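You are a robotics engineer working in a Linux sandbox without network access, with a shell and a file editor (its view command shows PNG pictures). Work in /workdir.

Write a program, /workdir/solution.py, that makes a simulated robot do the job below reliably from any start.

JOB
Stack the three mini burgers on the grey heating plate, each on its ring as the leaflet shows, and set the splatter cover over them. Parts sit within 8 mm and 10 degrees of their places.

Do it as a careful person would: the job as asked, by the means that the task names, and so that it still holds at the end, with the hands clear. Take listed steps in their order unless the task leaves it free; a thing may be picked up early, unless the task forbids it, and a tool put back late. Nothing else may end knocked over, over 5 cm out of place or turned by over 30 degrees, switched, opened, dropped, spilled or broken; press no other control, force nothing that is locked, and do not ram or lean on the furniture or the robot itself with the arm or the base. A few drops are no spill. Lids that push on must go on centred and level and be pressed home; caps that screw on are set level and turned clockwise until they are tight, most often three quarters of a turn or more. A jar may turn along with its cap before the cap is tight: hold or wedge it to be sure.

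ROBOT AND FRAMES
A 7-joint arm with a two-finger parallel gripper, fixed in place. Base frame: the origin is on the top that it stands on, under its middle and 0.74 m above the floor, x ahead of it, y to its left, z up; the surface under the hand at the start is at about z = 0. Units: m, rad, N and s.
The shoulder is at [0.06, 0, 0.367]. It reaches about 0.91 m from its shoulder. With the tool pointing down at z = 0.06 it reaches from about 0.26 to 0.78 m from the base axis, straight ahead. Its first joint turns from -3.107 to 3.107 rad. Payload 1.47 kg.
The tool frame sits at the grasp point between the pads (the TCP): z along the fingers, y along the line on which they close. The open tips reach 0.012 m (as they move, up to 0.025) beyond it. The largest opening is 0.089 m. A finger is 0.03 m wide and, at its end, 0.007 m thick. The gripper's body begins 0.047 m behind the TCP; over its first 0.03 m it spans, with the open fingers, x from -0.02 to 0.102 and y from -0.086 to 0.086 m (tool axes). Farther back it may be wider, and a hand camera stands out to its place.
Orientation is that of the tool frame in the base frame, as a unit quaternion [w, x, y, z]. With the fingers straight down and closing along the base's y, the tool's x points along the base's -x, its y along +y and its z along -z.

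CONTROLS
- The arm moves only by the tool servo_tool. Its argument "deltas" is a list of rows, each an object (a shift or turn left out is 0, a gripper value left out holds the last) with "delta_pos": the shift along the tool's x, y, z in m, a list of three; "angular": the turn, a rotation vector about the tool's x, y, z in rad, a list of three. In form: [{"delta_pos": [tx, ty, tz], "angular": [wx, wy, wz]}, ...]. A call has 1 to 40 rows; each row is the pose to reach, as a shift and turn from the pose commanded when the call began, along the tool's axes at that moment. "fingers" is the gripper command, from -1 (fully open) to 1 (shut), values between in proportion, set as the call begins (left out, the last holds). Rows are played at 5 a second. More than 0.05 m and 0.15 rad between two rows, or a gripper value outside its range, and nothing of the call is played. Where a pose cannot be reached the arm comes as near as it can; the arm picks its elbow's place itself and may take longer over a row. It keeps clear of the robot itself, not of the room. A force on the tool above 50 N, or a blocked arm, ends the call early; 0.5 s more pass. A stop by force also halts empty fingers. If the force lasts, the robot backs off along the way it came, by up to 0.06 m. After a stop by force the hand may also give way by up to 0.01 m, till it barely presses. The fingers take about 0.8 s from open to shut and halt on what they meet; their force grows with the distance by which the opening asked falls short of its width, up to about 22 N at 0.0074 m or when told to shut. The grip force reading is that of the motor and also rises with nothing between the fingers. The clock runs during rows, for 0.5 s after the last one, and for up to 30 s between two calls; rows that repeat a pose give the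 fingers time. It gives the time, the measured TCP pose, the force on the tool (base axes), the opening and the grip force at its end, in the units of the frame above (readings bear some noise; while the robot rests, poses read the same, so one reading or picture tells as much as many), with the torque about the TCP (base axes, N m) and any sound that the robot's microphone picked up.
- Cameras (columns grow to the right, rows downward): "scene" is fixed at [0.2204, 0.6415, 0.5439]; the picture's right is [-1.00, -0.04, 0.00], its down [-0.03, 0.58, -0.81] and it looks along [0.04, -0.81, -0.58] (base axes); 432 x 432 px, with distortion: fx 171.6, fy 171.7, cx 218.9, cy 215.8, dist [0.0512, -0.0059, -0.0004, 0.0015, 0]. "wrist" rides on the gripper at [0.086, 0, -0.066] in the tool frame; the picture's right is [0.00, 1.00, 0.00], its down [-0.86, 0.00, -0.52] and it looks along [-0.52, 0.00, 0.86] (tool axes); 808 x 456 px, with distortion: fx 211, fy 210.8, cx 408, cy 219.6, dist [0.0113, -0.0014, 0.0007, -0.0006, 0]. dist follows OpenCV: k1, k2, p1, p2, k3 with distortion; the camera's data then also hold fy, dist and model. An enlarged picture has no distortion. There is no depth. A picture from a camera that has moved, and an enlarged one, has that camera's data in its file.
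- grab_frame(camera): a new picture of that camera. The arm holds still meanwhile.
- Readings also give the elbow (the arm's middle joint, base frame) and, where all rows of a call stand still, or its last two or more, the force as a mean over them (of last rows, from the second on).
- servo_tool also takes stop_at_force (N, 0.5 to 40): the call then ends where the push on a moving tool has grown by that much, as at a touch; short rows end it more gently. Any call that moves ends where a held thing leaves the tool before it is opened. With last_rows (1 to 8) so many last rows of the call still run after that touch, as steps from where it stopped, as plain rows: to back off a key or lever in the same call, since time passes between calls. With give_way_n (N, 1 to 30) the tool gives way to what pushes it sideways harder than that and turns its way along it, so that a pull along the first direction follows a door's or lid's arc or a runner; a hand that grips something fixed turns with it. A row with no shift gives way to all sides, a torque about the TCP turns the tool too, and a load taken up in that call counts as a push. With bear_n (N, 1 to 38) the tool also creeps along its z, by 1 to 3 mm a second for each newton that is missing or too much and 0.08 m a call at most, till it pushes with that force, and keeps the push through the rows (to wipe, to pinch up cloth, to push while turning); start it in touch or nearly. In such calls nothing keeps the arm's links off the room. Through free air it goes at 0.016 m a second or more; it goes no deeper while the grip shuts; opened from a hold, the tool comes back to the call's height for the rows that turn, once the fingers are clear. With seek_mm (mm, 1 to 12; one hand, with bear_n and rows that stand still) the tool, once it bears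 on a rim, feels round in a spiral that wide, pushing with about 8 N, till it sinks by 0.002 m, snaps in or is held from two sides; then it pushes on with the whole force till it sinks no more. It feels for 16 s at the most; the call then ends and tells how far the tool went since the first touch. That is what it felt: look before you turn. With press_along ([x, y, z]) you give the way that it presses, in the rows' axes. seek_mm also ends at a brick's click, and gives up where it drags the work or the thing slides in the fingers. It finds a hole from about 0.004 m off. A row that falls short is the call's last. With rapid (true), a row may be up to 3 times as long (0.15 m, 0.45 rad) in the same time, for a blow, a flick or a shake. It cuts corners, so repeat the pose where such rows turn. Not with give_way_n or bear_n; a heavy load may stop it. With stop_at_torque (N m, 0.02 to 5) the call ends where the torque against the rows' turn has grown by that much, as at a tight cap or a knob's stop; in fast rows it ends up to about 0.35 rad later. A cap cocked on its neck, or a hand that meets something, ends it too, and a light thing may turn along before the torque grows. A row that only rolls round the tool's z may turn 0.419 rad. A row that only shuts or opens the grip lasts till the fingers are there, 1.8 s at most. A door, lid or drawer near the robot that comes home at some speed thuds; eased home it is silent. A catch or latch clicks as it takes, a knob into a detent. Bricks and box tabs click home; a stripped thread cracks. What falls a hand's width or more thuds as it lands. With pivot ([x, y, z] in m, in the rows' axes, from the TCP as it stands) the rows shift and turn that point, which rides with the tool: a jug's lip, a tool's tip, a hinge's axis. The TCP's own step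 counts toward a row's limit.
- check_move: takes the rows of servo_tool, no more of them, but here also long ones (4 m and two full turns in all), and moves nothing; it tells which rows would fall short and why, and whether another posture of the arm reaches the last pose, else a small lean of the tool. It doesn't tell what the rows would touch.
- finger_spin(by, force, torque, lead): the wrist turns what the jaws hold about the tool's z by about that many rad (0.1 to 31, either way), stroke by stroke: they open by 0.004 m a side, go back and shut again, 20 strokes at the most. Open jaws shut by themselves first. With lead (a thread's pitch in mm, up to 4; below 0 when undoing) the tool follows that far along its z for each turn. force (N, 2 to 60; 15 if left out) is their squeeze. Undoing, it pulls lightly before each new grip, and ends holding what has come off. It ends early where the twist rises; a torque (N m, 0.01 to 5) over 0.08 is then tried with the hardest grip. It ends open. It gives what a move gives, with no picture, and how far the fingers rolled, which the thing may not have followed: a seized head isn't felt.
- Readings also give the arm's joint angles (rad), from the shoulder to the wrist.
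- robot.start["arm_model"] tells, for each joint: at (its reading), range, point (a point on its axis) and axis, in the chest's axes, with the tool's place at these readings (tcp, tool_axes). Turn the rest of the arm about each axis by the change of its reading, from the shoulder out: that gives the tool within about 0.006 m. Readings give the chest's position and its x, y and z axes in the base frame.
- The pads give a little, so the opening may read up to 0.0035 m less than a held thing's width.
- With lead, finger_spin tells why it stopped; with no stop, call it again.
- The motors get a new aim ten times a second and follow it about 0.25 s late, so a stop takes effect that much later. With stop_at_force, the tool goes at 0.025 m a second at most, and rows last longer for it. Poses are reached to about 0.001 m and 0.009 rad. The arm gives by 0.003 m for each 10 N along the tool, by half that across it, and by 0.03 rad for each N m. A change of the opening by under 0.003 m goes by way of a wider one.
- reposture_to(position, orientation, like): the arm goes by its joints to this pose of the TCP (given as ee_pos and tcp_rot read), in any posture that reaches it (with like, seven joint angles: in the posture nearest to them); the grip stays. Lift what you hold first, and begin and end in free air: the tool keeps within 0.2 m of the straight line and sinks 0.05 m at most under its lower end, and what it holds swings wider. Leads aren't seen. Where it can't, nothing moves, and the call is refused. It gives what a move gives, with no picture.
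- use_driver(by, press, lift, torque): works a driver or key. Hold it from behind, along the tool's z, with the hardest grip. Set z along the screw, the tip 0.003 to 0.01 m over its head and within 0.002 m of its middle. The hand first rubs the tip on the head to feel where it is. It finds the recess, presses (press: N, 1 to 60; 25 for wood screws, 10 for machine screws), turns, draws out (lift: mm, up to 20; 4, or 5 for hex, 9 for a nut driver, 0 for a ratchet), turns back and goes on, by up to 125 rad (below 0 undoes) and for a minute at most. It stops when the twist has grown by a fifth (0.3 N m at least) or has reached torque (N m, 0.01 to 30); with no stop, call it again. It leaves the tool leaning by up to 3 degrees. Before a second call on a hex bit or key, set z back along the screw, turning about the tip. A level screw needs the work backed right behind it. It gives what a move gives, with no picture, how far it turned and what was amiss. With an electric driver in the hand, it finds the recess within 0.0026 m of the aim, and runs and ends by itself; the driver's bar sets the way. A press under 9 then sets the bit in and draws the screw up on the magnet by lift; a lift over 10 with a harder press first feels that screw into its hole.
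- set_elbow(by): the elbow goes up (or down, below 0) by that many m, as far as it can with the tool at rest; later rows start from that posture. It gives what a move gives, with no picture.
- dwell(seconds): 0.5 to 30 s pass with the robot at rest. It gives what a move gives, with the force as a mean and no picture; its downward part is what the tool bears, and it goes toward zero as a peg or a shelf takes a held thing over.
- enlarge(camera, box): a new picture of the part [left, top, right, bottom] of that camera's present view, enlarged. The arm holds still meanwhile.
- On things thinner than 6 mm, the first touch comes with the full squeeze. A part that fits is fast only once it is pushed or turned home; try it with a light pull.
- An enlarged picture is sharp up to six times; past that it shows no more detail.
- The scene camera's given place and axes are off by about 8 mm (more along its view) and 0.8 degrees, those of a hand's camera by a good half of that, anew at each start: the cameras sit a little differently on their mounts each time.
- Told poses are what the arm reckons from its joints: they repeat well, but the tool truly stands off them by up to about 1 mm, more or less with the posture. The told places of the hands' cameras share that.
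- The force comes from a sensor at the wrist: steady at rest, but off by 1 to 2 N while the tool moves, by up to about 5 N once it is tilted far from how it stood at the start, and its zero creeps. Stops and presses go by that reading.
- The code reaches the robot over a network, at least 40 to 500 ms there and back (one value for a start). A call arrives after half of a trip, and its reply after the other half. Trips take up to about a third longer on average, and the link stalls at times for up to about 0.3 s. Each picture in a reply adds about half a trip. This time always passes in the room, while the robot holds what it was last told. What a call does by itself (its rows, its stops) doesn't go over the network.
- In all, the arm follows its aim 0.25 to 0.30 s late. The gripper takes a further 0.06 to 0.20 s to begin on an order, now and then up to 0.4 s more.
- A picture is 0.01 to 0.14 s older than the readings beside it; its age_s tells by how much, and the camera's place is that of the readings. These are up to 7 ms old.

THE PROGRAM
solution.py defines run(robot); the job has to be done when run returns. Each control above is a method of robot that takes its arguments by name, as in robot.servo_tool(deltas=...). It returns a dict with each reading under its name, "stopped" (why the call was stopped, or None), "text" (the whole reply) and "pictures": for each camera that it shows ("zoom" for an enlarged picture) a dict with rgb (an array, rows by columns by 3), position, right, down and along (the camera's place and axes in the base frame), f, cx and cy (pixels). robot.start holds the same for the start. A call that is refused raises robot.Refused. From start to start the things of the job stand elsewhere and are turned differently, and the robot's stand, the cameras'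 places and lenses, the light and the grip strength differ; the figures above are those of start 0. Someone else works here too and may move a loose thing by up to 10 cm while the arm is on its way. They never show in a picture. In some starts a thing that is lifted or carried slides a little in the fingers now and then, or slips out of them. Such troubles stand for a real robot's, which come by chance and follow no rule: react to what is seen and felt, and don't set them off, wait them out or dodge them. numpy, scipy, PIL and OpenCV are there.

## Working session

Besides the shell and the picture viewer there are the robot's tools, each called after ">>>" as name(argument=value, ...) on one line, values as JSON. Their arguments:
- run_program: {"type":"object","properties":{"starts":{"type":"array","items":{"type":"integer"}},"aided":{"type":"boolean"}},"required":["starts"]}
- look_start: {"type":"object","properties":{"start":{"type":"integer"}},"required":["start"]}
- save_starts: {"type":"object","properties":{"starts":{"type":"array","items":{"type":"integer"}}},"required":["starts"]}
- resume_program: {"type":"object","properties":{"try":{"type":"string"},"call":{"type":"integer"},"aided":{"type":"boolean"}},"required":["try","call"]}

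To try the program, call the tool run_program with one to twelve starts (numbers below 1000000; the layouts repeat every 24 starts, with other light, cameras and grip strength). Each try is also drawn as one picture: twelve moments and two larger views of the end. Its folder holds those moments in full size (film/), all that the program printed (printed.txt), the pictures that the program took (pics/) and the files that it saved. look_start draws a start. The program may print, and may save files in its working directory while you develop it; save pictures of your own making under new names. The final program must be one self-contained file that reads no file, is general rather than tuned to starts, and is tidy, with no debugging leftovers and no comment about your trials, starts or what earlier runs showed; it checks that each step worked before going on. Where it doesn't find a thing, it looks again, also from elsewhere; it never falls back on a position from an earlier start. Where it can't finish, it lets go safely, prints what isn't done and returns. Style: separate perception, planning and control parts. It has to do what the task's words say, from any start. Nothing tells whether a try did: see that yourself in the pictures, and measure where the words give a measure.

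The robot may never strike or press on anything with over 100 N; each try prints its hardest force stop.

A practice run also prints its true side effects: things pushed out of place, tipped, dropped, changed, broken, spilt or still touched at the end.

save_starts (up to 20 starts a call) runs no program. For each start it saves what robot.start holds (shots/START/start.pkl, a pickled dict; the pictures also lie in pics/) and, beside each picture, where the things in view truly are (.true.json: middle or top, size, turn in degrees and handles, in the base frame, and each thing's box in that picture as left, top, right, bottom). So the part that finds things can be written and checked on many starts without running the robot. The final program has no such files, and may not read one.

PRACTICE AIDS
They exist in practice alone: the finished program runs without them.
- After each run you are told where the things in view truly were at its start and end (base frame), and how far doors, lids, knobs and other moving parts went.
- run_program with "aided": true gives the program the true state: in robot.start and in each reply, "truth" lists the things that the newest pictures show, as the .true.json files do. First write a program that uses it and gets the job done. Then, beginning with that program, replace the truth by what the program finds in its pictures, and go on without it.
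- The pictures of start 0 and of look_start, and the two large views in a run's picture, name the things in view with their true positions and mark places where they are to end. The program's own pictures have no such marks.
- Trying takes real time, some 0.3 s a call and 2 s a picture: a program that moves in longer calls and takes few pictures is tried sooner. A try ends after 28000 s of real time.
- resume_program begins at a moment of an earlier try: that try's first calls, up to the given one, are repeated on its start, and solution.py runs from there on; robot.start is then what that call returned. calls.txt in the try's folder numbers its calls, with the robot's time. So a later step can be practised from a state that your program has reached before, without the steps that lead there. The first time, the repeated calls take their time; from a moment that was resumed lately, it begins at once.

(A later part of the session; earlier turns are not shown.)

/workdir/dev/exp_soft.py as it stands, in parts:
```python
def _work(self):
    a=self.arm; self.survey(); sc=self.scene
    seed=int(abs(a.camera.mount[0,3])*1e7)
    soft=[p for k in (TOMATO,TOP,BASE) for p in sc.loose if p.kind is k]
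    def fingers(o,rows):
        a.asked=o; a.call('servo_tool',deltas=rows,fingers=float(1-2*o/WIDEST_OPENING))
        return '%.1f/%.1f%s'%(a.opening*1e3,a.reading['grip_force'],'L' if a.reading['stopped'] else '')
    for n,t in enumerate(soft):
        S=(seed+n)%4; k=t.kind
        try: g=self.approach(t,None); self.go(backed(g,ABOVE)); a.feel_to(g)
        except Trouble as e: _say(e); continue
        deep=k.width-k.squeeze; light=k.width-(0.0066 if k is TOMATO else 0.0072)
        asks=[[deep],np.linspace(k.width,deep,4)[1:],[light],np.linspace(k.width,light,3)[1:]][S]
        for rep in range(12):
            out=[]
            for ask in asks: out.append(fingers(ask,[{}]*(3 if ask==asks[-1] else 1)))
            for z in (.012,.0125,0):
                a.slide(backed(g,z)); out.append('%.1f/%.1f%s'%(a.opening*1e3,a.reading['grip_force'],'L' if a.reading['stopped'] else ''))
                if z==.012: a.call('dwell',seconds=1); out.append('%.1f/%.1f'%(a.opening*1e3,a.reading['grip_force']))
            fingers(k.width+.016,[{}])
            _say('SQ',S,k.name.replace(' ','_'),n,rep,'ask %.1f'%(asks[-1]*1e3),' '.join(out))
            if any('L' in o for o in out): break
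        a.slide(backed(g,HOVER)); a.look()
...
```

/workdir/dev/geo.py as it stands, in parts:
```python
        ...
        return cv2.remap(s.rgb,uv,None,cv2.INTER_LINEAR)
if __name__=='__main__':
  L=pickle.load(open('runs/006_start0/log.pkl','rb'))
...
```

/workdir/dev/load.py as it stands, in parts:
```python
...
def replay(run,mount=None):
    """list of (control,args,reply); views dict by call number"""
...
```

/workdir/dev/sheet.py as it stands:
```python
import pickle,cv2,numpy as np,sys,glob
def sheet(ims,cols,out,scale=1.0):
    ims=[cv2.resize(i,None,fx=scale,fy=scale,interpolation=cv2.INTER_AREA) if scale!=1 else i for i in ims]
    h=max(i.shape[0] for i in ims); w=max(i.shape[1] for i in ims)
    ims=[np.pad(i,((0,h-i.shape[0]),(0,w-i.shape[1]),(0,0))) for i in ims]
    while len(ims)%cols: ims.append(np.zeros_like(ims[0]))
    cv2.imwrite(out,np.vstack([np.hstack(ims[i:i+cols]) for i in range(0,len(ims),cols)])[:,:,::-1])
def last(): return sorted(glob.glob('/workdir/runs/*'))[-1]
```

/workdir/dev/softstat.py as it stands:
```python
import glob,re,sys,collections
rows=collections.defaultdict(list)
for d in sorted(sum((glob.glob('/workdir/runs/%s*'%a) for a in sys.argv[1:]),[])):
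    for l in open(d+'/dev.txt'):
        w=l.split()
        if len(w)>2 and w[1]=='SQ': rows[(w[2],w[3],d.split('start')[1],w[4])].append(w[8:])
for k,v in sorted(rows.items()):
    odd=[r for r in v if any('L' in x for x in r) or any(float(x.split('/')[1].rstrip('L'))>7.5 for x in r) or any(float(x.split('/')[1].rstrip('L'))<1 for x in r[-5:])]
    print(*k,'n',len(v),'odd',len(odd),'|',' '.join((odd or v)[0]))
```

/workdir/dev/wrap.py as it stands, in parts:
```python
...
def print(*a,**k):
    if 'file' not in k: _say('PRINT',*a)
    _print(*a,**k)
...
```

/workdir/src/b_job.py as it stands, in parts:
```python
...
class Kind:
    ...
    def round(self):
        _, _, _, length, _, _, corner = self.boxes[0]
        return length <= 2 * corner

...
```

```bash
cd /workdir && ls runs | tr '\n' ' '; echo; cat dev/gripstat.py; cat dev/load.py
```

```text
002_start1 004_start0 005_start0 006_start0 007_start0 008_start0 009_start0 009_start10 009_start13 009_start17 009_start2 009_start20 009_start22 009_start7 010_start3 011_start25 011_start26 011_start28 011_start29 011_start30 011_start32 011_start33 011_start35 011_start36 012_start26 012_start28 012_start29 012_start36 012_start37 012_start38 012_start39 012_start40 012_start41 012_start42 012_start43 012_start45 013_start22 014_start0 015_start22 016_start17 016_start22 017_start0 017_start3 018_start0 018_start1 018_start17 018_start7 019_start49 019_start50 019_start51 019_start52 019_start56 019_start57 019_start58 019_start59 019_start60 019_start67 019_start68 019_start71 020_start50 020_start59 020_start73 020_start75 020_start76 020_start77 020_start79 020_start85 
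exec(open('/workdir/dev/load.py').read())
want=sys.argv[1].split(',')
for d in sorted(sum((glob.glob('/workdir/runs/%s*'%a) for a in sys.argv[2:]),[])):
    L=pickle.load(open(d+'/replay.pkl','rb')); truth=None; prev=None
    for i,(n,k,r) in enumerate(L):
        if not isinstance(r,dict): continue
        if r.get('truth'): truth=r['truth']
        if n=='servo_tool' and 'fingers' in k and len(k['deltas'])>1:
            T=qpose(prev['ee_pos'],prev['tcp_rot']); tip=transform(T,(0,0,.022))
            th=min((t for t in map(true_thing,truth) if t and t.kind in PARTS),key=lambda t:np.linalg.norm(t.centre-tip))
            if th.kind.name.split()[-1] in want or th.kind.name.split()[0] in want:
                w=r['width']; low=transform(T,lattice((-.015,.015),(-w/2,w/2),[tip_reach(w)]))[:,2].min()
                off=transform(inverse(T),th.centre)
                nx=[x for x in L[i+1:i+4] if isinstance(x[2],dict) and 'width' in x[2]]
                print(d[-7:].replace('start',''),i,th.kind.name[-5:],'ln %5.2f gap %4.1f offxy %5.1f %4.1f tilt %2d'%(np.arcsin(T[2,0]),1000*(low-th.centre[2]+th.kind.height/2),off[0]*1e3,off[1]*1e3,th.tilt),'dt %.1f w %.1f g %4.1f fz %4.1f dz %.1f'%(r['time_s']-prev['time_s'],w*1e3,r['grip_force'],r['wrist_force'][2]-prev['wrist_force'][2],1e3*(r['ee_pos'][2]-prev['ee_pos'][2])),' '.join('%.1f/%.1f'%(x[2]['width']*1e3,x[2]['grip_force']) for x in nx[:2]),'LEFT' if any('left the tool' in (x[2]['stopped'] or '') for x in nx+[L[i]]) else '')
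        if 'ee_pos' in r: prev=r
"""exec all of src/*.py into one namespace; helpers for logs"""
import sys,glob,pickle,json,os,time
sys.path.insert(0,'/workdir/dev')
for _f in sorted(glob.glob('/workdir/src/*.py')): exec(compile(open(_f).read(),_f,'exec'))
from sheet import sheet
np.set_printoptions(precision=4,suppress=True,linewidth=170)
def qpose(p,q):
    T=np.eye(4); T[:3,:3]=Rotation.from_quat([q[1],q[2],q[3],q[0]]).as_matrix(); T[:3,3]=p; return T
NAMES={'mini bun base':BASE,'mini bun top':TOP,'mini patty':PATTY,'chicken fillet':CHICKEN,'onion ring':ONION,'tomato slice':TOMATO,'cheddar square':CHEDDAR,'heating plate':PLATE,'splatter cover':COVER,'bun board':BUN_BOARD,'fillings board':FILLING_BOARD,'leaflet':LEAFLET}
def true_thing(t):
    k=NAMES.get(t['name'])
    if k is None: return None
    c=t['centre']; z=c[2]-k.height/2 if k in PARTS else (0 if c[2]-t['size'][2]/2<0.002 else c[2]-t['size'][2]/2)
    if k in PARTS and t['tilt']==0:
        for s in (0,.006,.01,.018): 
            if abs(z-s)<.0008: z=s
    T=level_pose(c[0],c[1],z,np.radians(t['yaw']))
    if k is LEAFLET: T=T@make_pose((0,-0.096,0))
    th=Thing(k,T); th.tilt=t['tilt']; th.centre=np.array(c); return th
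def old_log(d):
    for p,m,ref in pickle.load(open('/workdir/dev/ds.pkl','rb')):
        if d in p:
            L=pickle.load(open('/workdir/'+p,'rb')); cam=Camera(); cam.mount=make_pose(m[:3],m[3:]); V=[]
            for q in L:
                v=View(cam,q,qpose(q['ee'],q['rot']),q['width']); v.tag=q['tag']; v.truth=[x for x in map(true_thing,q['truth'] or []) if x]; V.append(v)
            cam.balance([v for v in V if v.tag=='survey']); return V
OLD=['009_start0/','009_start7/','009_start10/','009_start20/','009_start22/','006_start0/','008_start0/']
def u8(v,gain=1.0): return np.clip(v.rgb*gain,0,255).astype(np.uint8)
def crop(v,centre,half=0.045,size=260,draw=(),dots=(),gain=1.2):
    c,d=v.project(np.array([centre])); c=c[0]; h=half*v.focus[0]/d[0]; s=size/2/h
    im=cv2.warpAffine(u8(v,gain),np.array([[s,0,size/2-s*c[0]],[0,s,size/2-s*c[1]]]),(size,size),flags=cv2.INTER_CUBIC)
    for P,col in draw:
        uv=((v.project(P)[0]-c)*s+size/2); cv2.polylines(im,[cv2.convexHull(np.clip(uv*8,-1e6,1e6).astype(np.int32))],True,col,1,cv2.LINE_AA,3)
    for uv,col in dots:
        for p in (uv-c)*s+size/2: cv2.circle(im,(int(p[0]),int(p[1])),1,col,-1)
    return im
import re
def replay(run,mount=None):
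    """list of (control,args,reply); views dict by call number"""
    d=sorted(glob.glob('/workdir/runs/%s*'%run))[0] if not run.startswith('/') else run
    L=pickle.load(open(d+'/replay.pkl','rb')); cam=Camera()
    if mount is None:
        m=re.search(r'mount \[(.*?)\] \[(.*?)\]',open(d+'/dev.txt').read())
        if m: cam.mount=make_pose([float(x) for x in m[1].split()],[float(x) for x in m[2].split()])
    else: cam.mount=mount
    class Lazy(dict):
        def __missing__(s,i):
            rep=L[i][2]; p=dict(rep['pictures']['wrist']); p['rgb']=cv2.imdecode(p['rgb'],1)
            st=next(L[j][2] for j in range(i,-1,-1) if isinstance(L[j][2],dict) and 'ee_pos' in L[j][2])
            v=View(cam,p,qpose(st['ee_pos'],st['tcp_rot']),st['width']); v.n=i; v.state=st
            v.truth=[x for x in map(true_thing,rep.get('truth') or []) if x]; s[i]=v; return v
    V=Lazy(); V.ids=[i for i,(n,k,r) in enumerate(L) if n=='grab_frame']; V.cam=cam
    cam.balance([V[i] for i in V.ids[:5]]); cam.calibrated=True
    return L,V
```

```bash
cd /workdir && python dev/softstat.py 020 | cut -c1-220; grep -h "SQ 0" runs/020_start50/dev.txt runs/020_start59/dev.txt | cut -c1-160 | head -60
```

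```text
0 bun_base 50 6 n 3 odd 1 | 45.1/0.7L 44.7/0.2 44.7/0.3 44.7/0.2 45.1/0.4
0 bun_base 59 4 n 12 odd 0 | 46.3/5.4 46.3/5.6 46.3/4.6 46.3/4.5 46.3/4.5
0 bun_base 73 5 n 12 odd 0 | 46.3/4.9 46.3/4.4 46.3/5.0 46.3/4.6 46.3/4.0
0 bun_base 76 5 n 12 odd 0 | 47.1/4.1 47.1/4.1 47.1/3.6 47.1/4.1 47.1/3.3
0 bun_base 79 5 n 12 odd 0 | 46.9/5.6 46.9/5.0 46.9/4.5 46.9/4.6 46.9/4.5
0 bun_base 85 5 n 12 odd 0 | 46.4/4.9 46.1/4.7 46.1/4.9 46.1/4.5 46.1/4.4
0 bun_top 50 2 n 1 odd 1 | 42.0/0.0 47.7/6.4L 44.7/3.5 44.7/3.3 44.7/3.2
0 bun_top 73 1 n 12 odd 0 | 46.1/4.2 46.1/4.2 46.1/3.9 46.1/4.1 46.1/3.9
0 bun_top 75 3 n 12 odd 0 | 46.1/5.1 46.1/5.3 46.1/4.7 46.1/4.7 46.1/5.4
0 bun_top 76 1 n 12 odd 0 | 46.4/5.2 46.4/5.5 46.4/5.4 46.4/5.4 46.4/5.2
0 bun_top 77 3 n 12 odd 0 | 45.9/4.6 45.9/3.7 45.9/4.0 45.9/3.8 45.9/3.7
0 bun_top 79 1 n 12 odd 0 | 46.5/5.1 46.5/5.3 46.5/5.2 46.5/5.4 46.5/5.4
0 bun_top 85 1 n 12 odd 0 | 46.4/5.3 46.4/5.1 46.4/5.1 46.4/5.2 46.4/5.6
0 tomato_slice 59 0 n 1 odd 1 | 46.0/6.9L 44.5/3.3 44.5/3.7 44.5/3.9 44.5/4.3
1 bun_base 59 5 n 1 odd 1 | 52.5/1.3 45.5/18.2 47.3/6.8L 46.0/4.0 46.0/3.5 46.0/4.0 46.0/4.0
1 bun_base 73 6 n 7 odd 1 | 52.8/1.4 49.2/3.2 48.0/7.4L 46.1/2.1 46.1/1.9 46.1/2.0 46.1/2.6
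1 bun_base 75 4 n 12 odd 1 | 48.1/14.3 49.6/2.6 46.7/4.3 46.7/4.6 46.7/4.2 46.7/4.4 46.7/4.8
1 bun_base 76 6 n 12 odd 0 | 52.4/1.1 49.6/2.9 47.1/4.4 47.1/4.3 47.1/3.9 47.1/4.1 47.1/4.2
1 bun_base 77 4 n 9 odd 1 | 51.9/1.1 51.9/9.6L 46.5/4.4 45.9/4.0 45.9/4.0 45.9/4.0 45.9/4.1
1 bun_base 79 6 n 12 odd 0 | 53.1/1.2 49.2/3.5 46.5/5.5 46.5/4.7 46.5/5.3 46.5/4.9 46.5/5.1
1 bun_base 85 6 n 12 odd 2 | 46.4/10.6 49.3/2.8 46.4/5.0 46.1/4.6 46.1/5.6 46.1/5.5 46.4/5.3
1 bun_top 50 3 n 1 odd 1 | 52.5/1.4 49.6/2.6L 46.0/2.9L 44.7/3.9 44.7/3.6 44.7/2.8 44.7/3.9
1 bun_top 59 1 n 1 odd 1 | 51.5/2.1 46.3/16.6 43.9/8.1 44.7/0.5L 44.7/0.5 44.7/0.6 44.5/2.3
1 bun_top 73 2 n 12 odd 0 | 52.3/1.6 48.7/3.3 45.6/5.1 45.6/4.8 45.6/5.1 45.6/4.6 46.1/5.6
1 bun_top 76 2 n 7 odd 1 | 54.0/4.0L 49.2/3.3 46.0/4.9 46.0/4.5 45.6/4.1 45.6/4.3 46.0/5.0
1 bun_top 79 2 n 2 odd 1 | 52.1/1.3L 48.5/3.3 45.2/4.8 45.2/4.5 45.2/4.4 45.2/4.8 45.2/4.9
1 bun_top 85 2 n 8 odd 1 | 49.9/17.0 48.6/2.7 44.8/7.3 44.5/0.9L 44.5/0.9 44.2/0.5 46.1/4.9
1 tomato_slice 75 0 n 12 odd 0 | 50.5/1.3 47.3/2.7 45.2/4.2 45.2/4.0 45.2/4.1 45.2/3.7 44.7/4.0
1 tomato_slice 77 0 n 1 odd 1 | 50.4/0.9 50.7/11.3L 44.4/4.2 44.1/4.7 44.1/4.3 44.1/4.2 48.0/3.5L
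2 bun_base 50 4 n 1 odd 1 | 50.4/3.8L 51.2/6.2L 51.2/0.0 46.8/16.6 51.2/7.1L
2 bun_base 59 6 n 1 odd 1 | 50.7/6.1L 49.7/2.2 49.7/2.3 49.7/2.2 49.7/2.7
2 bun_base 75 5 n 1 odd 1 | 47.3/19.6 49.9/2.4L 49.3/1.4 49.3/1.6 49.3/2.1
2 bun_base 77 5 n 1 odd 1 | 50.1/4.0L 49.2/1.5 49.2/1.2 49.2/2.0 49.2/1.3
2 bun_top 59 2 n 3 odd 1 | 49.7/2.7 49.7/1.9 49.7/2.4 49.7/2.2 49.7/2.2L
2 bun_top 73 3 n 1 odd 1 | 49.7/2.6 49.7/2.2 49.7/2.1 49.7/2.4 49.7/2.3L
2 bun_top 75 1 n 6 odd 1 | 49.9/2.6L 49.6/1.6 49.6/1.4 49.6/1.3 49.6/1.9
2 bun_top 76 3 n 12 odd 0 | 50.0/2.5 50.0/2.2 50.0/1.9 50.0/2.1 50.0/2.6
2 bun_top 77 1 n 1 odd 1 | 49.5/1.4 49.5/2.5 48.9/0.1 48.9/0.1L 50.7/5.6
2 bun_top 79 3 n 6 odd 2 | 62.0/0.1 49.5/1.6 49.5/1.5 49.5/1.4 49.5/1.5
2 bun_top 85 3 n 6 odd 1 | 51.2/7.4L 49.6/2.0 49.6/2.8 49.6/2.4 49.6/2.7
2 tomato_slice 50 0 n 3 odd 1 | 48.3/4.0L 46.4/0.0L 46.4/0.0 46.4/0.0 46.4/2.2
3 bun_base 50 5 n 1 odd 1 | 52.1/1.9 50.4/1.4L 61.5/0.1 48.7/2.4 48.7/2.8 49.1/3.5
3 bun_base 73 4 n 8 odd 1 | 52.3/0.8L 49.7/2.1 49.7/2.7 49.7/2.5 49.7/2.6 49.7/2.1
3 bun_base 75 6 n 5 odd 1 | 52.8/1.5 49.9/3.7L 49.3/2.2 49.3/2.0 49.3/2.1 49.3/2.0L
3 bun_base 76 4 n 12 odd 0 | 53.2/2.2 49.6/2.9 49.6/2.3 49.6/2.0 49.6/2.4 49.6/2.6
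3 bun_base 77 6 n 5 odd 1 | 52.5/2.2L 49.2/2.5 49.2/2.7 49.2/1.9 49.2/2.1 48.9/1.9
3 bun_base 79 4 n 3 odd 1 | 52.8/1.3 49.2/3.2 50.2/3.0L 49.5/2.2 49.2/1.2 49.2/2.9
3 bun_base 85 4 n 2 odd 1 | 51.8/1.6 49.3/2.7 49.3/2.4 49.3/2.6 49.3/2.3 49.3/1.9L
3 bun_top 50 1 n 1 odd 1 | 52.5/1.3 50.0/2.0L 49.1/0.7 49.1/0.7 48.7/0.1 49.1/6.8
3 bun_top 59 3 n 1 odd 1 | 52.8/0.7 49.9/3.8L 49.7/2.1 49.7/1.8 49.7/2.2 49.7/2.7
3 bun_top 75 2 n 3 odd 1 | 52.5/0.7L 49.3/2.1 49.3/2.2 49.3/1.5 49.3/1.9 49.3/1.8L
3 bun_top 77 2 n 2 odd 1 | 52.8/0.7L 49.5/2.6 49.5/1.9 49.5/1.9 49.5/1.7 49.5/2.5
3 tomato_slice 73 0 n 4 odd 1 | 50.4/1.1 47.3/1.9 47.3/2.2 47.3/2.5 47.3/1.6 47.3/2.2L
3 tomato_slice 76 0 n 1 odd 1 | 50.3/1.2 47.1/2.5L 47.1/2.2 47.1/2.1 47.1/2.2 47.1/2.3
3 tomato_slice 79 0 n 6 odd 3 | 44.6/10.0 47.2/1.4 47.2/1.8 47.2/2.4 47.2/2.0 47.2/2.3
3 tomato_slice 85 0 n 1 odd 1 | 49.9/1.3L 47.4/2.2 47.4/2.3 47.4/2.2 47.4/2.2 47.4/2.5
 124.8 SQ 0 bun_top 2 0 ask 44.0 42.0/0.0 47.7/6.4L 44.7/3.5 44.7/3.3 44.7/3.2
 206.9 SQ 0 bun_base 6 0 ask 44.4 46.4/5.3 46.4/5.2 46.4/5.3 46.4/5.2 46.4/5.6
 214.3 SQ 0 bun_base 6 1 ask 44.4 46.4/5.1 46.4/4.6 46.4/4.7 46.4/4.6 46.4/4.4
 222.7 SQ 0 bun_base 6 2 ask 44.4 45.1/0.7L 44.7/0.2 44.7/0.3 44.7/0.2 45.1/0.4
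  71.5 SQ 0 tomato_slice 0 0 ask 43.5 46.0/6.9L 44.5/3.3 44.5/3.7 44.5/3.9 44.5/4.3
 184.3 SQ 0 bun_base 4 0 ask 44.4 46.3/5.4 46.3/5.6 46.3/4.6 46.3/4.5 46.3/4.5
 193.0 SQ 0 bun_base 4 1 ask 44.4 46.3/5.9 46.3/5.5 46.3/4.7 46.3/5.2 46.3/5.0
 201.9 SQ 0 bun_base 4 2 ask 44.4 46.3/5.2 46.3/4.8 46.3/5.0 46.3/4.9 46.3/5.6
 210.4 SQ 0 bun_base 4 3 ask 44.4 46.3/5.0 46.3/5.1 46.0/5.1 46.3/4.8 46.3/4.9
 219.2 SQ 0 bun_base 4 4 ask 44.4 46.3/4.8 46.3/5.5 46.3/5.1 46.3/4.6 46.3/4.6
 228.1 SQ 0 bun_base 4 5 ask 44.4 46.3/5.3 46.3/5.5 46.3/5.1 46.3/5.4 46.3/5.2
 236.6 SQ 0 bun_base 4 6 ask 44.4 46.3/5.4 46.3/5.4 46.3/4.9 46.3/4.8 46.3/5.3
 245.4 SQ 0 bun_base 4 7 ask 44.4 46.3/4.3 46.3/4.4 46.3/4.1 46.3/4.6 46.3/4.3
 253.9 SQ 0 bun_base 4 8 ask 44.4 46.3/4.9 46.3/4.5 46.3/4.8 46.3/4.7 46.3/4.8
 262.8 SQ 0 bun_base 4 9 ask 44.4 46.3/4.9 46.0/5.1 46.0/4.8 46.0/4.5 46.3/5.1
 271.4 SQ 0 bun_base 4 10 ask 44.4 46.3/4.9 46.3/5.1 46.3/4.7 46.3/4.5 46.3/4.3
 279.7 SQ 0 bun_base 4 11 ask 44.4 46.3/4.7 46.3/4.9 46.3/5.0 46.3/4.7 46.3/4.5
```

```bash
cd /workdir && python dev/gripstat.py top,tomato,base 019_start50 019_start59 019_start49 | cut -c1-200
```

```text
49 48  base ln -0.00 gap  1.2 offxy  -0.8  0.6 tilt  0 dt 2.2 w 46.5 g  5.2 fz  4.8 dz 1.1 46.5/5.0 46.5/5.2 
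49 67  base ln  0.00 gap -0.4 offxy  -0.7  0.5 tilt  0 dt 2.1 w 46.5 g  5.6 fz  3.8 dz 1.5 46.5/4.2 46.5/4.6 
49 88  base ln  0.00 gap  0.6 offxy  -0.5  0.6 tilt  0 dt 2.2 w 46.5 g  5.6 fz  2.9 dz 1.4 46.5/5.1 46.5/4.9 
49 230 slice ln -0.15 gap  0.9 offxy  -2.7 -0.4 tilt  0 dt 2.2 w 44.5 g  3.9 fz  1.1 dz 0.9 44.5/3.3 44.5/3.5 
49 275 n top ln -0.15 gap -0.9 offxy  -1.1  0.6 tilt  1 dt 2.4 w 45.1 g  5.7 fz  0.4 dz 0.3 45.1/5.6 45.1/5.0 
49 291 n top ln  0.00 gap  0.6 offxy  -0.5 -0.1 tilt  0 dt 2.2 w 45.6 g  6.0 fz  0.5 dz 0.5 45.6/5.9 45.6/5.9 
49 308 n top ln -0.25 gap -2.9 offxy  -0.9 -0.1 tilt 16 dt 2.1 w 45.6 g  5.8 fz  3.0 dz 0.4 45.6/5.6 45.6/5.2 
49 328 n top ln -0.01 gap 33.4 offxy -144.4 -28.3 tilt  0 dt 1.6 w 24.1 g 28.3 fz  0.2 dz 0.1 24.1/28.2 24.1/28.0 
50 30  base ln -0.12 gap  1.2 offxy  -3.3  0.9 tilt  1 dt 2.3 w 46.4 g  4.9 fz  0.7 dz 0.9 46.4/4.9 46.4/5.1 
50 90  base ln -0.00 gap  0.3 offxy   0.7 -0.2 tilt  0 dt 2.2 w 46.8 g  4.6 fz  2.4 dz 0.6 46.4/4.7 46.4/4.2 
50 130  base ln  0.00 gap  0.7 offxy  -1.6  1.0 tilt  0 dt 2.1 w 46.4 g  4.9 fz  2.0 dz 1.3 46.4/4.8 46.4/4.9 
50 284 slice ln -0.15 gap  1.1 offxy   0.3 -0.1 tilt  0 dt 2.2 w 46.8 g  0.0 fz -0.1 dz -0.3 45.6/2.6 45.6/0.0 LEFT
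50 367 slice ln -0.14 gap  0.2 offxy  -0.7  0.7 tilt  0 dt 2.1 w 44.7 g  3.9 fz  0.6 dz 0.3 44.3/2.1 69.3/0.1 LEFT
50 377 slice ln  0.00 gap  0.8 offxy  -0.8  0.4 tilt  0 dt 1.6 w 44.3 g  2.2 fz  1.4 dz 0.4 69.3/0.0 69.3/0.0 
50 386 slice ln -0.07 gap  0.1 offxy   8.0  0.7 tilt  0 dt 2.1 w 44.3 g  4.2 fz  0.6 dz 0.4 44.3/4.1 44.3/4.3 
50 438 n top ln -0.15 gap  1.5 offxy  -2.1  0.7 tilt  1 dt 2.3 w 45.6 g  5.2 fz  0.4 dz 0.4 45.6/5.7 45.6/6.1 
50 463 n top ln -0.15 gap  2.6 offxy  -2.6  0.5 tilt  0 dt 2.1 w 46.8 g  4.3 fz  2.8 dz 0.5 46.0/5.9 46.0/6.0 
50 481 n top ln -0.22 gap -0.5 offxy  -1.1  0.7 tilt 14 dt 2.2 w 45.1 g  3.6 fz  2.4 dz 0.4 45.6/4.8 45.6/4.8 
50 502 n top ln  0.14 gap 33.0 offxy -230.3 -30.5 tilt  0 dt 1.6 w 23.9 g 20.2 fz  0.6 dz 0.1 23.9/21.0 23.9/21.0 
59 66  base ln -0.30 gap  0.9 offxy   6.0 -0.3 tilt  0 dt 2.3 w 46.3 g  4.9 fz  3.6 dz 1.3 46.3/5.2 46.3/4.7 
59 84  base ln -0.15 gap  1.2 offxy   0.3  0.0 tilt  0 dt 2.5 w 46.3 g  4.1 fz  3.2 dz 0.5 46.3/4.4 46.3/4.6 
59 105  base ln -0.00 gap  0.9 offxy   0.4 -0.6 tilt  0 dt 1.8 w 46.3 g  5.0 fz  3.0 dz 1.0 46.3/4.9 46.3/4.8 
59 361 slice ln  0.15 gap -0.6 offxy   1.2 -0.8 tilt  0 dt 2.3 w 44.5 g  4.7 fz  0.7 dz 1.2 44.5/4.2 44.5/3.5 
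59 388 n top ln -0.31 gap  2.3 offxy   4.0  0.1 tilt  2 dt 2.3 w 44.5 g  0.7 fz  1.8 dz 0.7 72.0/0.0 72.0/0.0 
59 398 n top ln -0.00 gap  1.1 offxy   1.3 -0.6 tilt  1 dt 2.7 w 45.2 g  4.7 fz  2.8 dz 0.5 45.2/5.1 45.2/4.7 
59 426 n top ln -0.15 gap  1.2 offxy  -1.1 -0.4 tilt  0 dt 2.4 w 45.5 g  5.7 fz  0.6 dz 1.0 45.5/5.9 45.5/5.4 
59 444 n top ln -0.00 gap  1.9 offxy   1.0 -0.8 tilt  1 dt 2.3 w 44.5 g 20.4 fz  3.5 dz 0.5 46.0/5.1 43.7/0.1 LEFT
59 455 n top ln -0.00 gap  0.7 offxy  -0.1  0.1 tilt  1 dt 2.7 w 45.2 g  3.3 fz  2.1 dz 0.5 46.8/6.7 44.7/3.5 
59 475 n top ln -0.15 gap 35.0 offxy -173.7 -56.9 tilt  0 dt 1.8 w 23.9 g 28.3 fz  0.3 dz 0.1 23.9/27.7 12.5/0.1 LEFT
59 513 n top ln -0.15 gap 33.8 offxy -186.4 -47.1 tilt  0 dt 2.0 w 23.9 g 27.9 fz  1.1 dz 0.2 23.9/28.0 23.9/28.0 
```

```bash
cd /workdir && cat > /tmp/raw.py <<'EOF'
exec(open('/workdir/dev/load.py').read())
def show(run,lo,hi,text=False):
    L=pickle.load(open(glob.glob('/workdir/runs/%s/replay.pkl'%run)[0],'rb')); t=None
    for i,(n,k,r) in enumerate(L):
        if not isinstance(r,dict): continue
        if lo<=i<=hi and 'width' in r:
            print(i,n[:6],'rows',len(k.get('deltas',[])),'ask %.1f'%((1-k['fingers'])*44.5) if 'fingers' in k else '        ','t %.2f dt %.2f'%(r['time_s'],r['time_s']-t),'z %.4f w %.1f g %.1f'%(r['ee_pos'][2],r['width']*1e3,r['grip_force']),np.round(r['wrist_force'],1),r['stopped'] or '',r.get('sound') or '')
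            if text: print('    ',r['text'][:600].replace('\n',' | '))
        t=r.get('time_s',t)
    return L
def find(run,cond):
    L=pickle.load(open(glob.glob('/workdir/runs/%s/replay.pkl'%run)[0],'rb'))
    return [i for i,(n,k,r) in enumerate(L) if isinstance(r,dict) and 'width' in r and cond(r)]
if __name__=='__main__':
    for run,w,g in (('020_start79',.062,.1),('020_start50',.0615,.1),('020_start75',.0481,14.3),('020_start50',.0468,16.6),('020_start85',.0499,17.0)):
        for i in find(run,lambda r:abs(r['width']-w)<1e-4 and abs(r['grip_force']-g)<.06):
            print(run); show(run,i-3,i+3)
    show('020_start75',i,i,True)
EOF
python /tmp/raw.py
```

```text
020_start79
199 servo_ rows 1          t 345.00 dt 1.20 z 0.0425 w 49.2 g 2.2 [ 0.1 -0.3 -0.2]  
200 servo_ rows 1          t 346.20 dt 1.20 z 0.0307 w 49.2 g 1.4 [ 0.3 -0.2  0.4]  
201 servo_ rows 1 ask 72.0 t 347.90 dt 1.70 z 0.0307 w 71.9 g 0.1 [0.3 0.1 0. ]  
202 servo_ rows 3 ask 48.8 t 350.50 dt 2.60 z 0.0308 w 62.0 g 0.1 [ 0.   0.1 -0.1]  
203 servo_ rows 1          t 351.70 dt 1.20 z 0.0427 w 49.5 g 1.6 [ 0.6 -0.1 -0.2]  
204 dwell rows 0          t 353.70 dt 2.00 z 0.0427 w 49.5 g 1.5 [ 0.5  0.1 -0.3]  
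205 servo_ rows 1          t 354.90 dt 1.20 z 0.0426 w 49.5 g 1.4 [ 0.5  0.1 -0.3]  
020_start50
123 servo_ rows 14          t 177.40 dt 3.40 z 0.0231 w 71.6 g 0.0 [ 0.  -0.1 -0.2]  
124 servo_ rows 1 ask 51.8 t 179.30 dt 1.90 z 0.0238 w 52.1 g 1.9 [0.2 0.1 1. ]  
125 servo_ rows 3 ask 48.2 t 181.40 dt 2.10 z 0.0237 w 50.4 g 1.4 [ 0.  -0.1  0.3] stopped in row 3: the held thing left the tool; the commanded pose is now the measured one 
126 servo_ rows 1          t 182.80 dt 1.40 z 0.0361 w 61.5 g 0.1 [ 0.2 -0.2  0.3]  
127 dwell rows 0          t 184.30 dt 1.50 z 0.0353 w 48.7 g 2.4 [ 0.1  0.  -0.1]  
128 servo_ rows 1          t 185.20 dt 0.90 z 0.0362 w 48.7 g 2.8 [ 0.  -0.3  0.2]  
129 servo_ rows 1          t 186.00 dt 0.80 z 0.0253 w 49.1 g 3.5 [0.7 0.  3.1]  
020_start75
348 servo_ rows 1          t 459.40 dt 0.90 z 0.0359 w 46.7 g 4.5 [-1.   0.4  0.2]  
349 servo_ rows 1          t 460.30 dt 0.90 z 0.0244 w 46.7 g 4.0 [-1.3  0.5  1.8]  
350 servo_ rows 1 ask 71.4 t 461.60 dt 1.30 z 0.0241 w 70.8 g 0.1 [-0.9 -0.2  0.7]  
351 servo_ rows 1 ask 51.7 t 463.50 dt 1.90 z 0.0248 w 48.1 g 14.3 [-0.8 -0.6  2.6]  
352 servo_ rows 1 ask 48.1 t 464.60 dt 1.10 z 0.0239 w 49.6 g 2.6 [-0.7  0.3  0.4]  
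353 servo_ rows 3 ask 44.4 t 466.10 dt 1.50 z 0.0241 w 46.7 g 4.3 [-0.9  0.2  1. ]  
354 servo_ rows 1          t 467.00 dt 0.90 z 0.0351 w 46.7 g 4.6 [-0.7  0.3  0.8]  
020_start50
108 servo_ rows 3 ask 48.2 t 159.20 dt 2.20 z 0.0233 w 50.4 g 3.8 [ 0.  -0.2  1.2] stopped in row 3: the held thing left the tool; the commanded pose is now the measured one 
109 servo_ rows 1          t 161.10 dt 1.90 z 0.0355 w 51.2 g 6.2 [ 0.6 -0.1  0.4] stopped in row 1: the held thing left the tool; the commanded pose is now the measured one 
110 dwell rows 0          t 162.60 dt 1.50 z 0.0357 w 51.2 g 0.0 [ 0.3 -0.2  0.4]  
111 servo_ rows 1          t 164.00 dt 1.40 z 0.0360 w 46.8 g 16.6 [ 0.1 -0.1  0.1]  
112 servo_ rows 1          t 164.80 dt 0.80 z 0.0347 w 51.2 g 7.1 [-0.5 -0.4 -0.3] stopped in row 1: the held thing left the tool; the commanded pose is now the measured one 
113 servo_ rows 1 ask 71.4 t 166.10 dt 1.30 z 0.0349 w 71.6 g 0.1 [0.1 0.  0.1]  
114 servo_ rows 2          t 167.10 dt 1.00 z 0.0738 w 71.6 g 0.1 [0.2 0.2 0.4]  
020_start85
181 servo_ rows 1          t 280.50 dt 1.00 z 0.0420 w 46.1 g 6.3 [-0.3  0.1 -0.3]  
182 servo_ rows 1          t 281.60 dt 1.10 z 0.0300 w 46.1 g 5.7 [0.  0.8 1.4]  
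183 servo_ rows 1 ask 72.0 t 283.00 dt 1.40 z 0.0300 w 72.3 g 0.1 [-0.3  0.2 -0.1]  
184 servo_ rows 1 ask 52.0 t 285.10 dt 2.10 z 0.0305 w 49.9 g 17.0 [-0.6 -0.2  1.1]  
185 servo_ rows 1 ask 48.0 t 287.00 dt 1.90 z 0.0300 w 48.6 g 2.7 [-0.5  0.2  0.1]  
186 servo_ rows 3 ask 44.0 t 288.70 dt 1.70 z 0.0308 w 44.8 g 7.3 [-0.6 -0.5  2.1]  
187 servo_ rows 1          t 290.10 dt 1.40 z 0.0409 w 44.5 g 0.9 [-0.1  0.   0.6] stopped in row 1: the held thing left the tool; the commanded pose is now the measured one 
184 servo_ rows 1          t 249.00 dt 1.10 z 0.0352 w 49.6 g 2.1 [-0.1  0.9 -0.1]  
     time_s: 249.0 | ee_pos: [0.3615, 0.5845, 0.0352] | tcp_rot: [0.001, 0.866, 0.501, 0.002] | wrist_force: [-0.1, 0.9, -0.1] | torque: [-0.14, -0.02, 0.0] | width: 0.0496 | grip_force: 2.1 | joint angles: [1.073, 1.059, 0.031, 1.281, -0.042, 0.799, 0.07] | elbow: [0.1931, 0.2481, 0.465] | joints allow a turn about the tool's z of: [3.316, -3.491] | chest position: [-0.0001, 0.0, 0.367] | chest axes: [[1.0, 0.0, 0.0], [0.0, 1.0, 0.0], [0.0, 0.0, 1.0]]
```

```bash
cd /workdir && for r in 010_start3 016_start17 016_start22; do echo == $r; grep -E "MOVE|squeeze|STOP|Trouble|held" runs/$r/dev.txt | awk '/MOVE/{p=($0~/bun|tomato/)} p' | cut -c1-170 | head -42; done
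```

```text
== 010_start3
  39.4 MOVE bun top [0.266 0.061 0.006] -> [0.148 0.336 0.   ]
  63.0 #31 held [-2.6  0.7 29.3] w 0.0531 g 0.8 at [0.2669 0.0613 0.0648] tilt 5 ERR [ 0.9  0.3 -2.2] true tilt 0 sup 0.67 sight 1.00
  69.1 #34 held [-3.8  1.1 29. ] w 0.0531 g 0.8 at [0.1477 0.3334 0.0619] tilt 4 ERR [-0.3 -2.6 -3.1] true tilt 5 sup 0.62 sight 1.00
  76.6 MOVE bun base [0.234 0.286 0.01 ] -> [0.2808 0.1469 0.006 ]
  93.0 #49 held [-6.2 -0.2 29.6] w 0.0528 g 0.9 at [0.2303 0.2818 0.0629] tilt 3 ERR [-3.7 -3.2 -5.1] true tilt 0 sup 0.91 sight 1.00
  96.0 #51 held [-8.  -0.5 30.9] w 0.0528 g 0.9 at [0.2794 0.147  0.0624] tilt 1 ERR [-5.6 -1.  -6.6] true tilt 3 sup 1.00 sight 1.00
 103.6 MOVE bun base [0.287 0.148 0.006] -> [0.2808 0.1469 0.006 ]
 121.4 #65 STOP servo_tool stopped in row 2: the held thing left the tool; the commanded pose is now the measured one None [0.0, -0.1, 0.0]
 123.5 PRINT Trouble: the bun base is not in the hand.
 123.5 MOVE bun base [0.286 0.147 0.006] -> [0.2808 0.1469 0.006 ]
 132.7 MOVE bun base [ 0.556  0.425 -0.   ] -> [0.2754 0.0611 0.006 ]
 152.3 #84 held [-6.  -0.1 30.1] w 0.0525 g 1.2 at [0.5518 0.4214 0.0513] tilt 2 ERR [-4.2 -2.6 -5.7] true tilt 1 sup 1.00 sight 1.00
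 161.0 #88 held [-7.6  0.  33.6] w 0.0525 g 0.8 at [0.275  0.0598 0.0602] tilt 2 ERR [-2.  -4.2 -6.8] true tilt 2 sup 0.95 sight 1.00
 169.7 MOVE bun base [0.275 0.067 0.006] -> [0.2754 0.0611 0.006 ]
 188.5 #103 held [-6.   0.6 28.9] w 0.0528 g 0.8 at [0.2739 0.0608 0.059 ] tilt 3 ERR [-0.1 -4.2 -5. ] true tilt 0 sup 0.98 sight 1.00
 193.3 #105 held [-6.9  0.2 30.4] w 0.0528 g 1.0 at [0.2759 0.0621 0.0626] tilt 0 ERR [-3.1  4.1 -7.4] true tilt 3 sup 0.97 sight 1.00
 201.5 MOVE bun base [0.277 0.056 0.006] -> [0.2754 0.0611 0.006 ]
 218.0 MOVE bun base [0.241 0.571 0.   ] -> [ 0.27   -0.0247  0.006 ]
 241.4 #127 held [-5.7 -0.2 32.1] w 0.0525 g 0.5 at [0.2392 0.5686 0.0503] tilt 3 ERR [-1.8 -2.4 -5.7] true tilt 0 sup 0.97 sight 1.00
 250.0 #132 held [-6.8  0.2 32.7] w 0.0525 g 0.8 at [ 0.2709 -0.0254  0.0627] tilt 1 ERR [ 1.9 -2.4 -6.3] true tilt 3 sup 0.89 sight 1.00
 257.5 MOVE bun base [ 0.269 -0.02   0.006] -> [ 0.27   -0.0247  0.006 ]
 897.6 MOVE tomato slice [ 0.532 -0.373 -0.   ] -> [0.2805 0.1473 0.038 ]
 918.4 PRINT Trouble: the tomato slice is not in the hand.
 918.4 MOVE tomato slice [ 0.532 -0.373  0.   ] -> [0.2805 0.1473 0.038 ]
 934.1 PRINT Trouble: the tomato slice is not in the hand.
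 934.1 MOVE tomato slice [ 0.53  -0.374  0.   ] -> [0.2805 0.1473 0.038 ]
 947.9 #493 STOP servo_tool stopped in row 1: the held thing left the tool; the commanded pose is now the measured one None [0.5, -0.4, 0.3]
 949.9 PRINT Trouble: the tomato slice is not in the hand.
 949.9 MOVE tomato slice [ 0.529 -0.377  0.   ] -> [0.2805 0.1473 0.038 ]
 978.5 PRINT Trouble: the tomato slice is not in the hand.
== 016_start17
  35.6 MOVE bun base [0.26  0.015 0.01 ] -> [ 0.2853 -0.1209  0.006 ]
  66.9 #31 STOP servo_tool stopped in row 4: the held thing left the tool; the commanded pose is now the measured one None [0.0, 0.1, 2.2]
  70.3 #33 STOP servo_tool stopped in row 4: the held thing left the tool; the commanded pose is now the measured one None [0.2, 0.2, 2.1]
  72.0 squeeze [(0.0504, 0.0507, 1.9), (0.0493, 0.0521, 5.3), (0.0481, 0.0507, 7.0)]
  75.6 #37 held [-0.2 -0.4 24.3] w 0.0492 g 2.3 at [ 0.2852 -0.1205  0.0632] tilt 2 ERR [ 0.2  0.5 -0.8] true tilt 0 sup 0.89 sight 0.44
  82.1 MOVE bun base [ 0.163 -0.014  0.009] -> [ 0.2946 -0.2064  0.006 ]
 108.2 #51 STOP servo_tool stopped in row 4: the held thing left the tool; the commanded pose is now the measured one None [-0.1, 0.1, 0.5]
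 111.8 #53 STOP servo_tool stopped in row 4: the held thing left the tool; the commanded pose is now the measured one None [-0.2, -0.5, 0.7]
 113.5 squeeze [(0.0504, 0.0507, 1.1), (0.0492, 0.0521, 6.9), (0.048, 0.05, 5.3)]
 147.2 #81 held [ 5.9 -0.2 30.9] w 0.0488 g 1.5 at [ 0.2938 -0.2052  0.065 ] tilt 1 ERR [-1.2  0.8 -1. ] true tilt 2 sup 1.00 sight 0.44
 153.5 MOVE bun base [ 0.298  0.305 -0.   ] -> [ 0.3039 -0.2919  0.006 ]
 173.7 #97 STOP servo_tool stopped in row 4: the held thing left the tool; the commanded pose is now the measured one None [-0.2, -0.7, 2.6]
 177.4 #99 STOP servo_tool stopped in row 4: the held thing left the tool; the commanded pose is now the measured one None [-0.2, 0.1, 1.2]
 179.1 squeeze [(0.0504, 0.0511, 1.2), (0.0492, 0.0511, 5.0), (0.0482, 0.0503, 5.7)]
 188.1 #106 held [ 1.3 -0.3 24.8] w 0.0492 g 1.8 at [ 0.3036 -0.2919  0.0637] tilt 2 ERR [ 0.6  1.1 -0.3] true tilt 0 sup 0.90 sight 0.45
== 016_start22
  36.3 MOVE bun top [0.301 0.269 0.01 ] -> [0.148 0.32  0.   ]
  60.5 #32 STOP servo_tool stopped in row 4: the held thing left the tool; the commanded pose is now the measured one None [0.5, -0.7, 2.3]
  63.5 #34 STOP servo_tool stopped in row 3: the held thing left the tool; the commanded pose is now the measured one None [0.4, -0.4, 1.7]
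  65.1 squeeze [(0.051, 0.0514, 1.7), (0.0498, 0.0507, 2.7), (0.0489, 0.0514, 6.1)]
  66.1 #36 STOP servo_tool stopped in row 2: the held thing left the tool; the commanded pose is now the measured one None [1.2, 0.5, 1.0]
  67.4 PRINT Trouble: the bun top is not in the hand.
  67.4 MOVE bun top [0.302 0.27  0.006] -> [0.148 0.32  0.   ]
  90.2 squeeze [(0.0489, 0.0496, 1.3), (0.0477, 0.0485, 1.5), (0.0465, 0.0474, 2.3)]
  91.3 #50 STOP servo_tool stopped in row 2: the held thing left the tool; the commanded pose is now the measured one None [0.0, 0.2, 0.1]
  92.6 PRINT Trouble: the bun top is not in the hand.
  92.6 MOVE bun top [0.293 0.263 0.006] -> [0.148 0.32  0.   ]
 112.8 #62 STOP servo_tool stopped in row 3: the held thing left the tool; the commanded pose is now the measured one None [-0.1, 0.0, 0.4]
 116.4 #64 STOP servo_tool stopped in row 4: the held thing left the tool; the commanded pose is now the measured one None [0.4, -0.1, 0.2]
 118.0 squeeze [(0.0489, 0.0492, 2.4), (0.048, 0.0488, 2.2), (0.0471, 0.0488, 5.4)]
 119.2 PRINT Trouble: the bun top is not in the hand.
 119.2 MOVE bun top [0.295 0.269 0.006] -> [0.148 0.32  0.   ]
 136.8 #77 STOP servo_tool stopped in row 4: the held thing left the tool; the commanded pose is now the measured one None [0.4, 0.1, 1.5]
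 139.8 #79 STOP servo_tool stopped in row 4: the held thing left the tool; the commanded pose is now the measured one None [0.8, 0.1, 0.3]
 141.4 squeeze [(0.0489, 0.0496, 1.7), (0.0477, 0.0488, 3.5), (0.0468, 0.0573, 1.6)]
 145.0 #83 held [ 1.1 -0.  29.4] w 0.0481 g 2.1 at [0.1492 0.3224 0.0613] tilt 2 ERR [ 0.2  0.4 -0.7] true tilt 1 sup 0.54 sight 0.44
 151.7 MOVE bun base [0.16  0.066 0.   ] -> [0.2952 0.0698 0.006 ]
 175.9 #97 STOP servo_tool stopped in row 4: the held thing left the tool; the commanded pose is now the measured one None [0.7, 0.1, 1.6]
 179.4 #99 STOP servo_tool stopped in row 4: the held thing left the tool; the commanded pose is now the measured one None [0.6, -0.2, 2.4]
 182.6 squeeze [(0.0504, 0.0514, 1.9), (0.0494, 0.0522, 6.2), (0.0484, 0.0496, 1.5)]
 185.6 #104 held [ 9.9 -0.  27.7] w 0.0496 g 2.9 at [0.2949 0.0702 0.0638] tilt 1 ERR [-0.1  0.2 -0.2] true tilt 0 sup 1.00 sight 0.44
 185.6 PRINT Trouble: the plate is not where it was.
 189.9 #107 held [ 9.   0.  27.8] w 0.0496 g 2.6 at [0.052  0.3189 0.0581] tilt 0 ERR [ 0.  -1.1 -0.9] true tilt 0 sup 1.00 sight 0.44
 223.9 MOVE bun base [ 0.052  0.322 -0.   ] -> [0.2793 0.2417 0.006 ]
 246.2 #142 STOP servo_tool stopped in row 4: the held thing left the tool; the commanded pose is now the measured one None [0.7, -0.3, -0.1]
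 249.4 squeeze [(0.0504, 0.0507, 2.5), (0.0495, 0.0507, 1.7), (0.0483, 0.0492, 2.4)]
 253.0 #147 held [-0.5 -0.  24.6] w 0.0492 g 2.2 at [0.2784 0.2426 0.063 ] tilt 1 ERR [-0.6 -0.4 -1. ] true tilt 0 sup 0.89 sight 0.44
 259.9 MOVE bun base [ 0.413  0.538 -0.   ] -> [0.2873 0.1561 0.006 ]
 277.7 #162 STOP servo_tool stopped in row 4: the held thing left the tool; the commanded pose is now the measured one None [0.8, -0.5, 0.0]
 280.9 squeeze [(0.0504, 0.0511, 2.1), (0.0494, 0.0503, 1.0), (0.0482, 0.0488, 2.0)]
 286.9 #169 held [ 0.3 -0.2 24.8] w 0.0488 g 2.5 at [0.2867 0.1565 0.0632] tilt 1 ERR [-1.3 -0.5 -1.8] true tilt 0 sup 0.96 sight 0.42
 293.4 MOVE bun base [0.147 0.646 0.01 ] -> [0.2953 0.0704 0.006 ]
 312.8 squeeze [(0.0504, 0.0511, 1.2), (0.0492, 0.0503, 2.1), (0.0482, 0.0492, 2.5)]
 322.1 #191 held [-0.9 -0.1 24.5] w 0.0492 g 2.0 at [0.2941 0.0715 0.063 ] tilt 1 ERR [-0.9 -0.5 -2. ] true tilt 0 sup 0.96 sight 0.44
 537.3 MOVE tomato slice [ 0.55  -0.104  0.   ] -> [0.2793 0.2417 0.038 ]
 552.4 #347 STOP servo_tool stopped in row 4: the held thing left the tool; the commanded pose is now the measured one None [0.6, -0.3, 1.3]
 555.8 #349 STOP servo_tool stopped in row 4: the held thing left the tool; the commanded pose is now the measured one None [0.5, -0.7, 1.1]
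 557.4 squeeze [(0.049, 0.0492, 1.0), (0.0478, 0.0488, 3.9), (0.0466, 0.0481, 3.3)]
```

```bash
cd /workdir && cat > /tmp/st.py <<'EOF'
exec(open('/workdir/dev/load.py').read())
for d in sorted(glob.glob('runs/01[89]*')+glob.glob('runs/020*')):
    L=pickle.load(open(d+'/replay.pkl','rb')); t=None; gr=[]; op=[]; hard=[]; w=None; left=0
    for i,(n,k,r) in enumerate(L):
        if not isinstance(r,dict) or 'time_s' not in r: continue
        if n=='servo_tool' and 'fingers' in k and t is not None:
            ask=(1-k['fingers'])*.0445
            if ask>w+.01 and len(k['deltas'])==1 and ask<.08: op.append(r['time_s']-t)
            if ask<.02: hard.append(r['grip_force'])
            if len(k['deltas'])==3 and r['width']>.05 and r['grip_force']>2: gr.append(r['grip_force']/max(r['width']-ask,1e-4)/1e3)
        if 'left the' in (r.get('stopped') or ''): left+=1
        t=r['time_s']; w=r.get('width',w)
    print(d[5:],'open dt min %.1f med %.1f'%(min(op),np.median(op)),'hard',np.round(hard[:1],1),'k',np.round(np.median(gr),2) if gr else '', 'left',left, 'keys',sorted(next(r for n,k,r in L if n=='grab_frame').keys()) if d.endswith('020_start85') else '')
EOF
python /tmp/st.py; grep -rn "check_move" dev/*.py src/*.py | head -5
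```

```text
018_start0 open dt min 1.0 med 1.2 hard [22.1] k 2.2 left 0 keys 
018_start1 open dt min 1.1 med 1.3 hard [] k 2.09 left 0 keys 
018_start17 open dt min 1.3 med 1.3 hard [27.9] k 2.61 left 1 keys 
018_start7 open dt min 1.2 med 1.3 hard [28.] k 2.65 left 0 keys 
019_start49 open dt min 1.0 med 1.2 hard [28.3] k 3.1 left 0 keys 
019_start50 open dt min 1.2 med 1.2 hard [20.2] k 3.35 left 3 keys 
019_start51 open dt min 1.1 med 1.4 hard [28.] k 2.26 left 0 keys 
019_start52 open dt min 1.2 med 1.4 hard [27.6] k 2.18 left 0 keys 
019_start56 open dt min 1.1 med 1.3 hard [] k 2.04 left 1 keys 
019_start57 open dt min 1.0 med 1.3 hard [20.9] k 1.96 left 0 keys 
019_start58 open dt min 1.0 med 1.3 hard [27.7] k 2.28 left 0 keys 
019_start59 open dt min 1.2 med 1.4 hard [28.3] k 3.13 left 4 keys 
019_start60 open dt min 1.0 med 1.2 hard [] k 2.47 left 0 keys 
019_start67 open dt min 1.2 med 1.4 hard [20.8] k 1.71 left 0 keys 
019_start68 open dt min 1.2 med 1.3 hard [24.] k 2.13 left 0 keys 
019_start71 open dt min 1.0 med 1.3 hard [27.9] k 2.18 left 0 keys 
020_start50 open dt min 1.2 med 1.4 hard [] k 1.73 left 11 keys 
020_start59 open dt min 1.3 med 1.4 hard [] k 2.44 left 6 keys 
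020_start73 open dt min 1.0 med 1.3 hard [] k  left 4 keys 
020_start75 open dt min 1.2 med 1.3 hard [] k  left 6 keys 
020_start76 open dt min 1.0 med 1.2 hard [] k 1.77 left 2 keys 
020_start77 open dt min 1.6 med 1.6 hard [] k 2.11 left 7 keys 
020_start79 open dt min 1.6 med 1.6 hard [] k  left 4 keys 
020_start85 open dt min 1.4 med 1.5 hard [] k 2.73 left 4 keys ['pictures', 'stopped', 'taken', 'text', 'truth']
```

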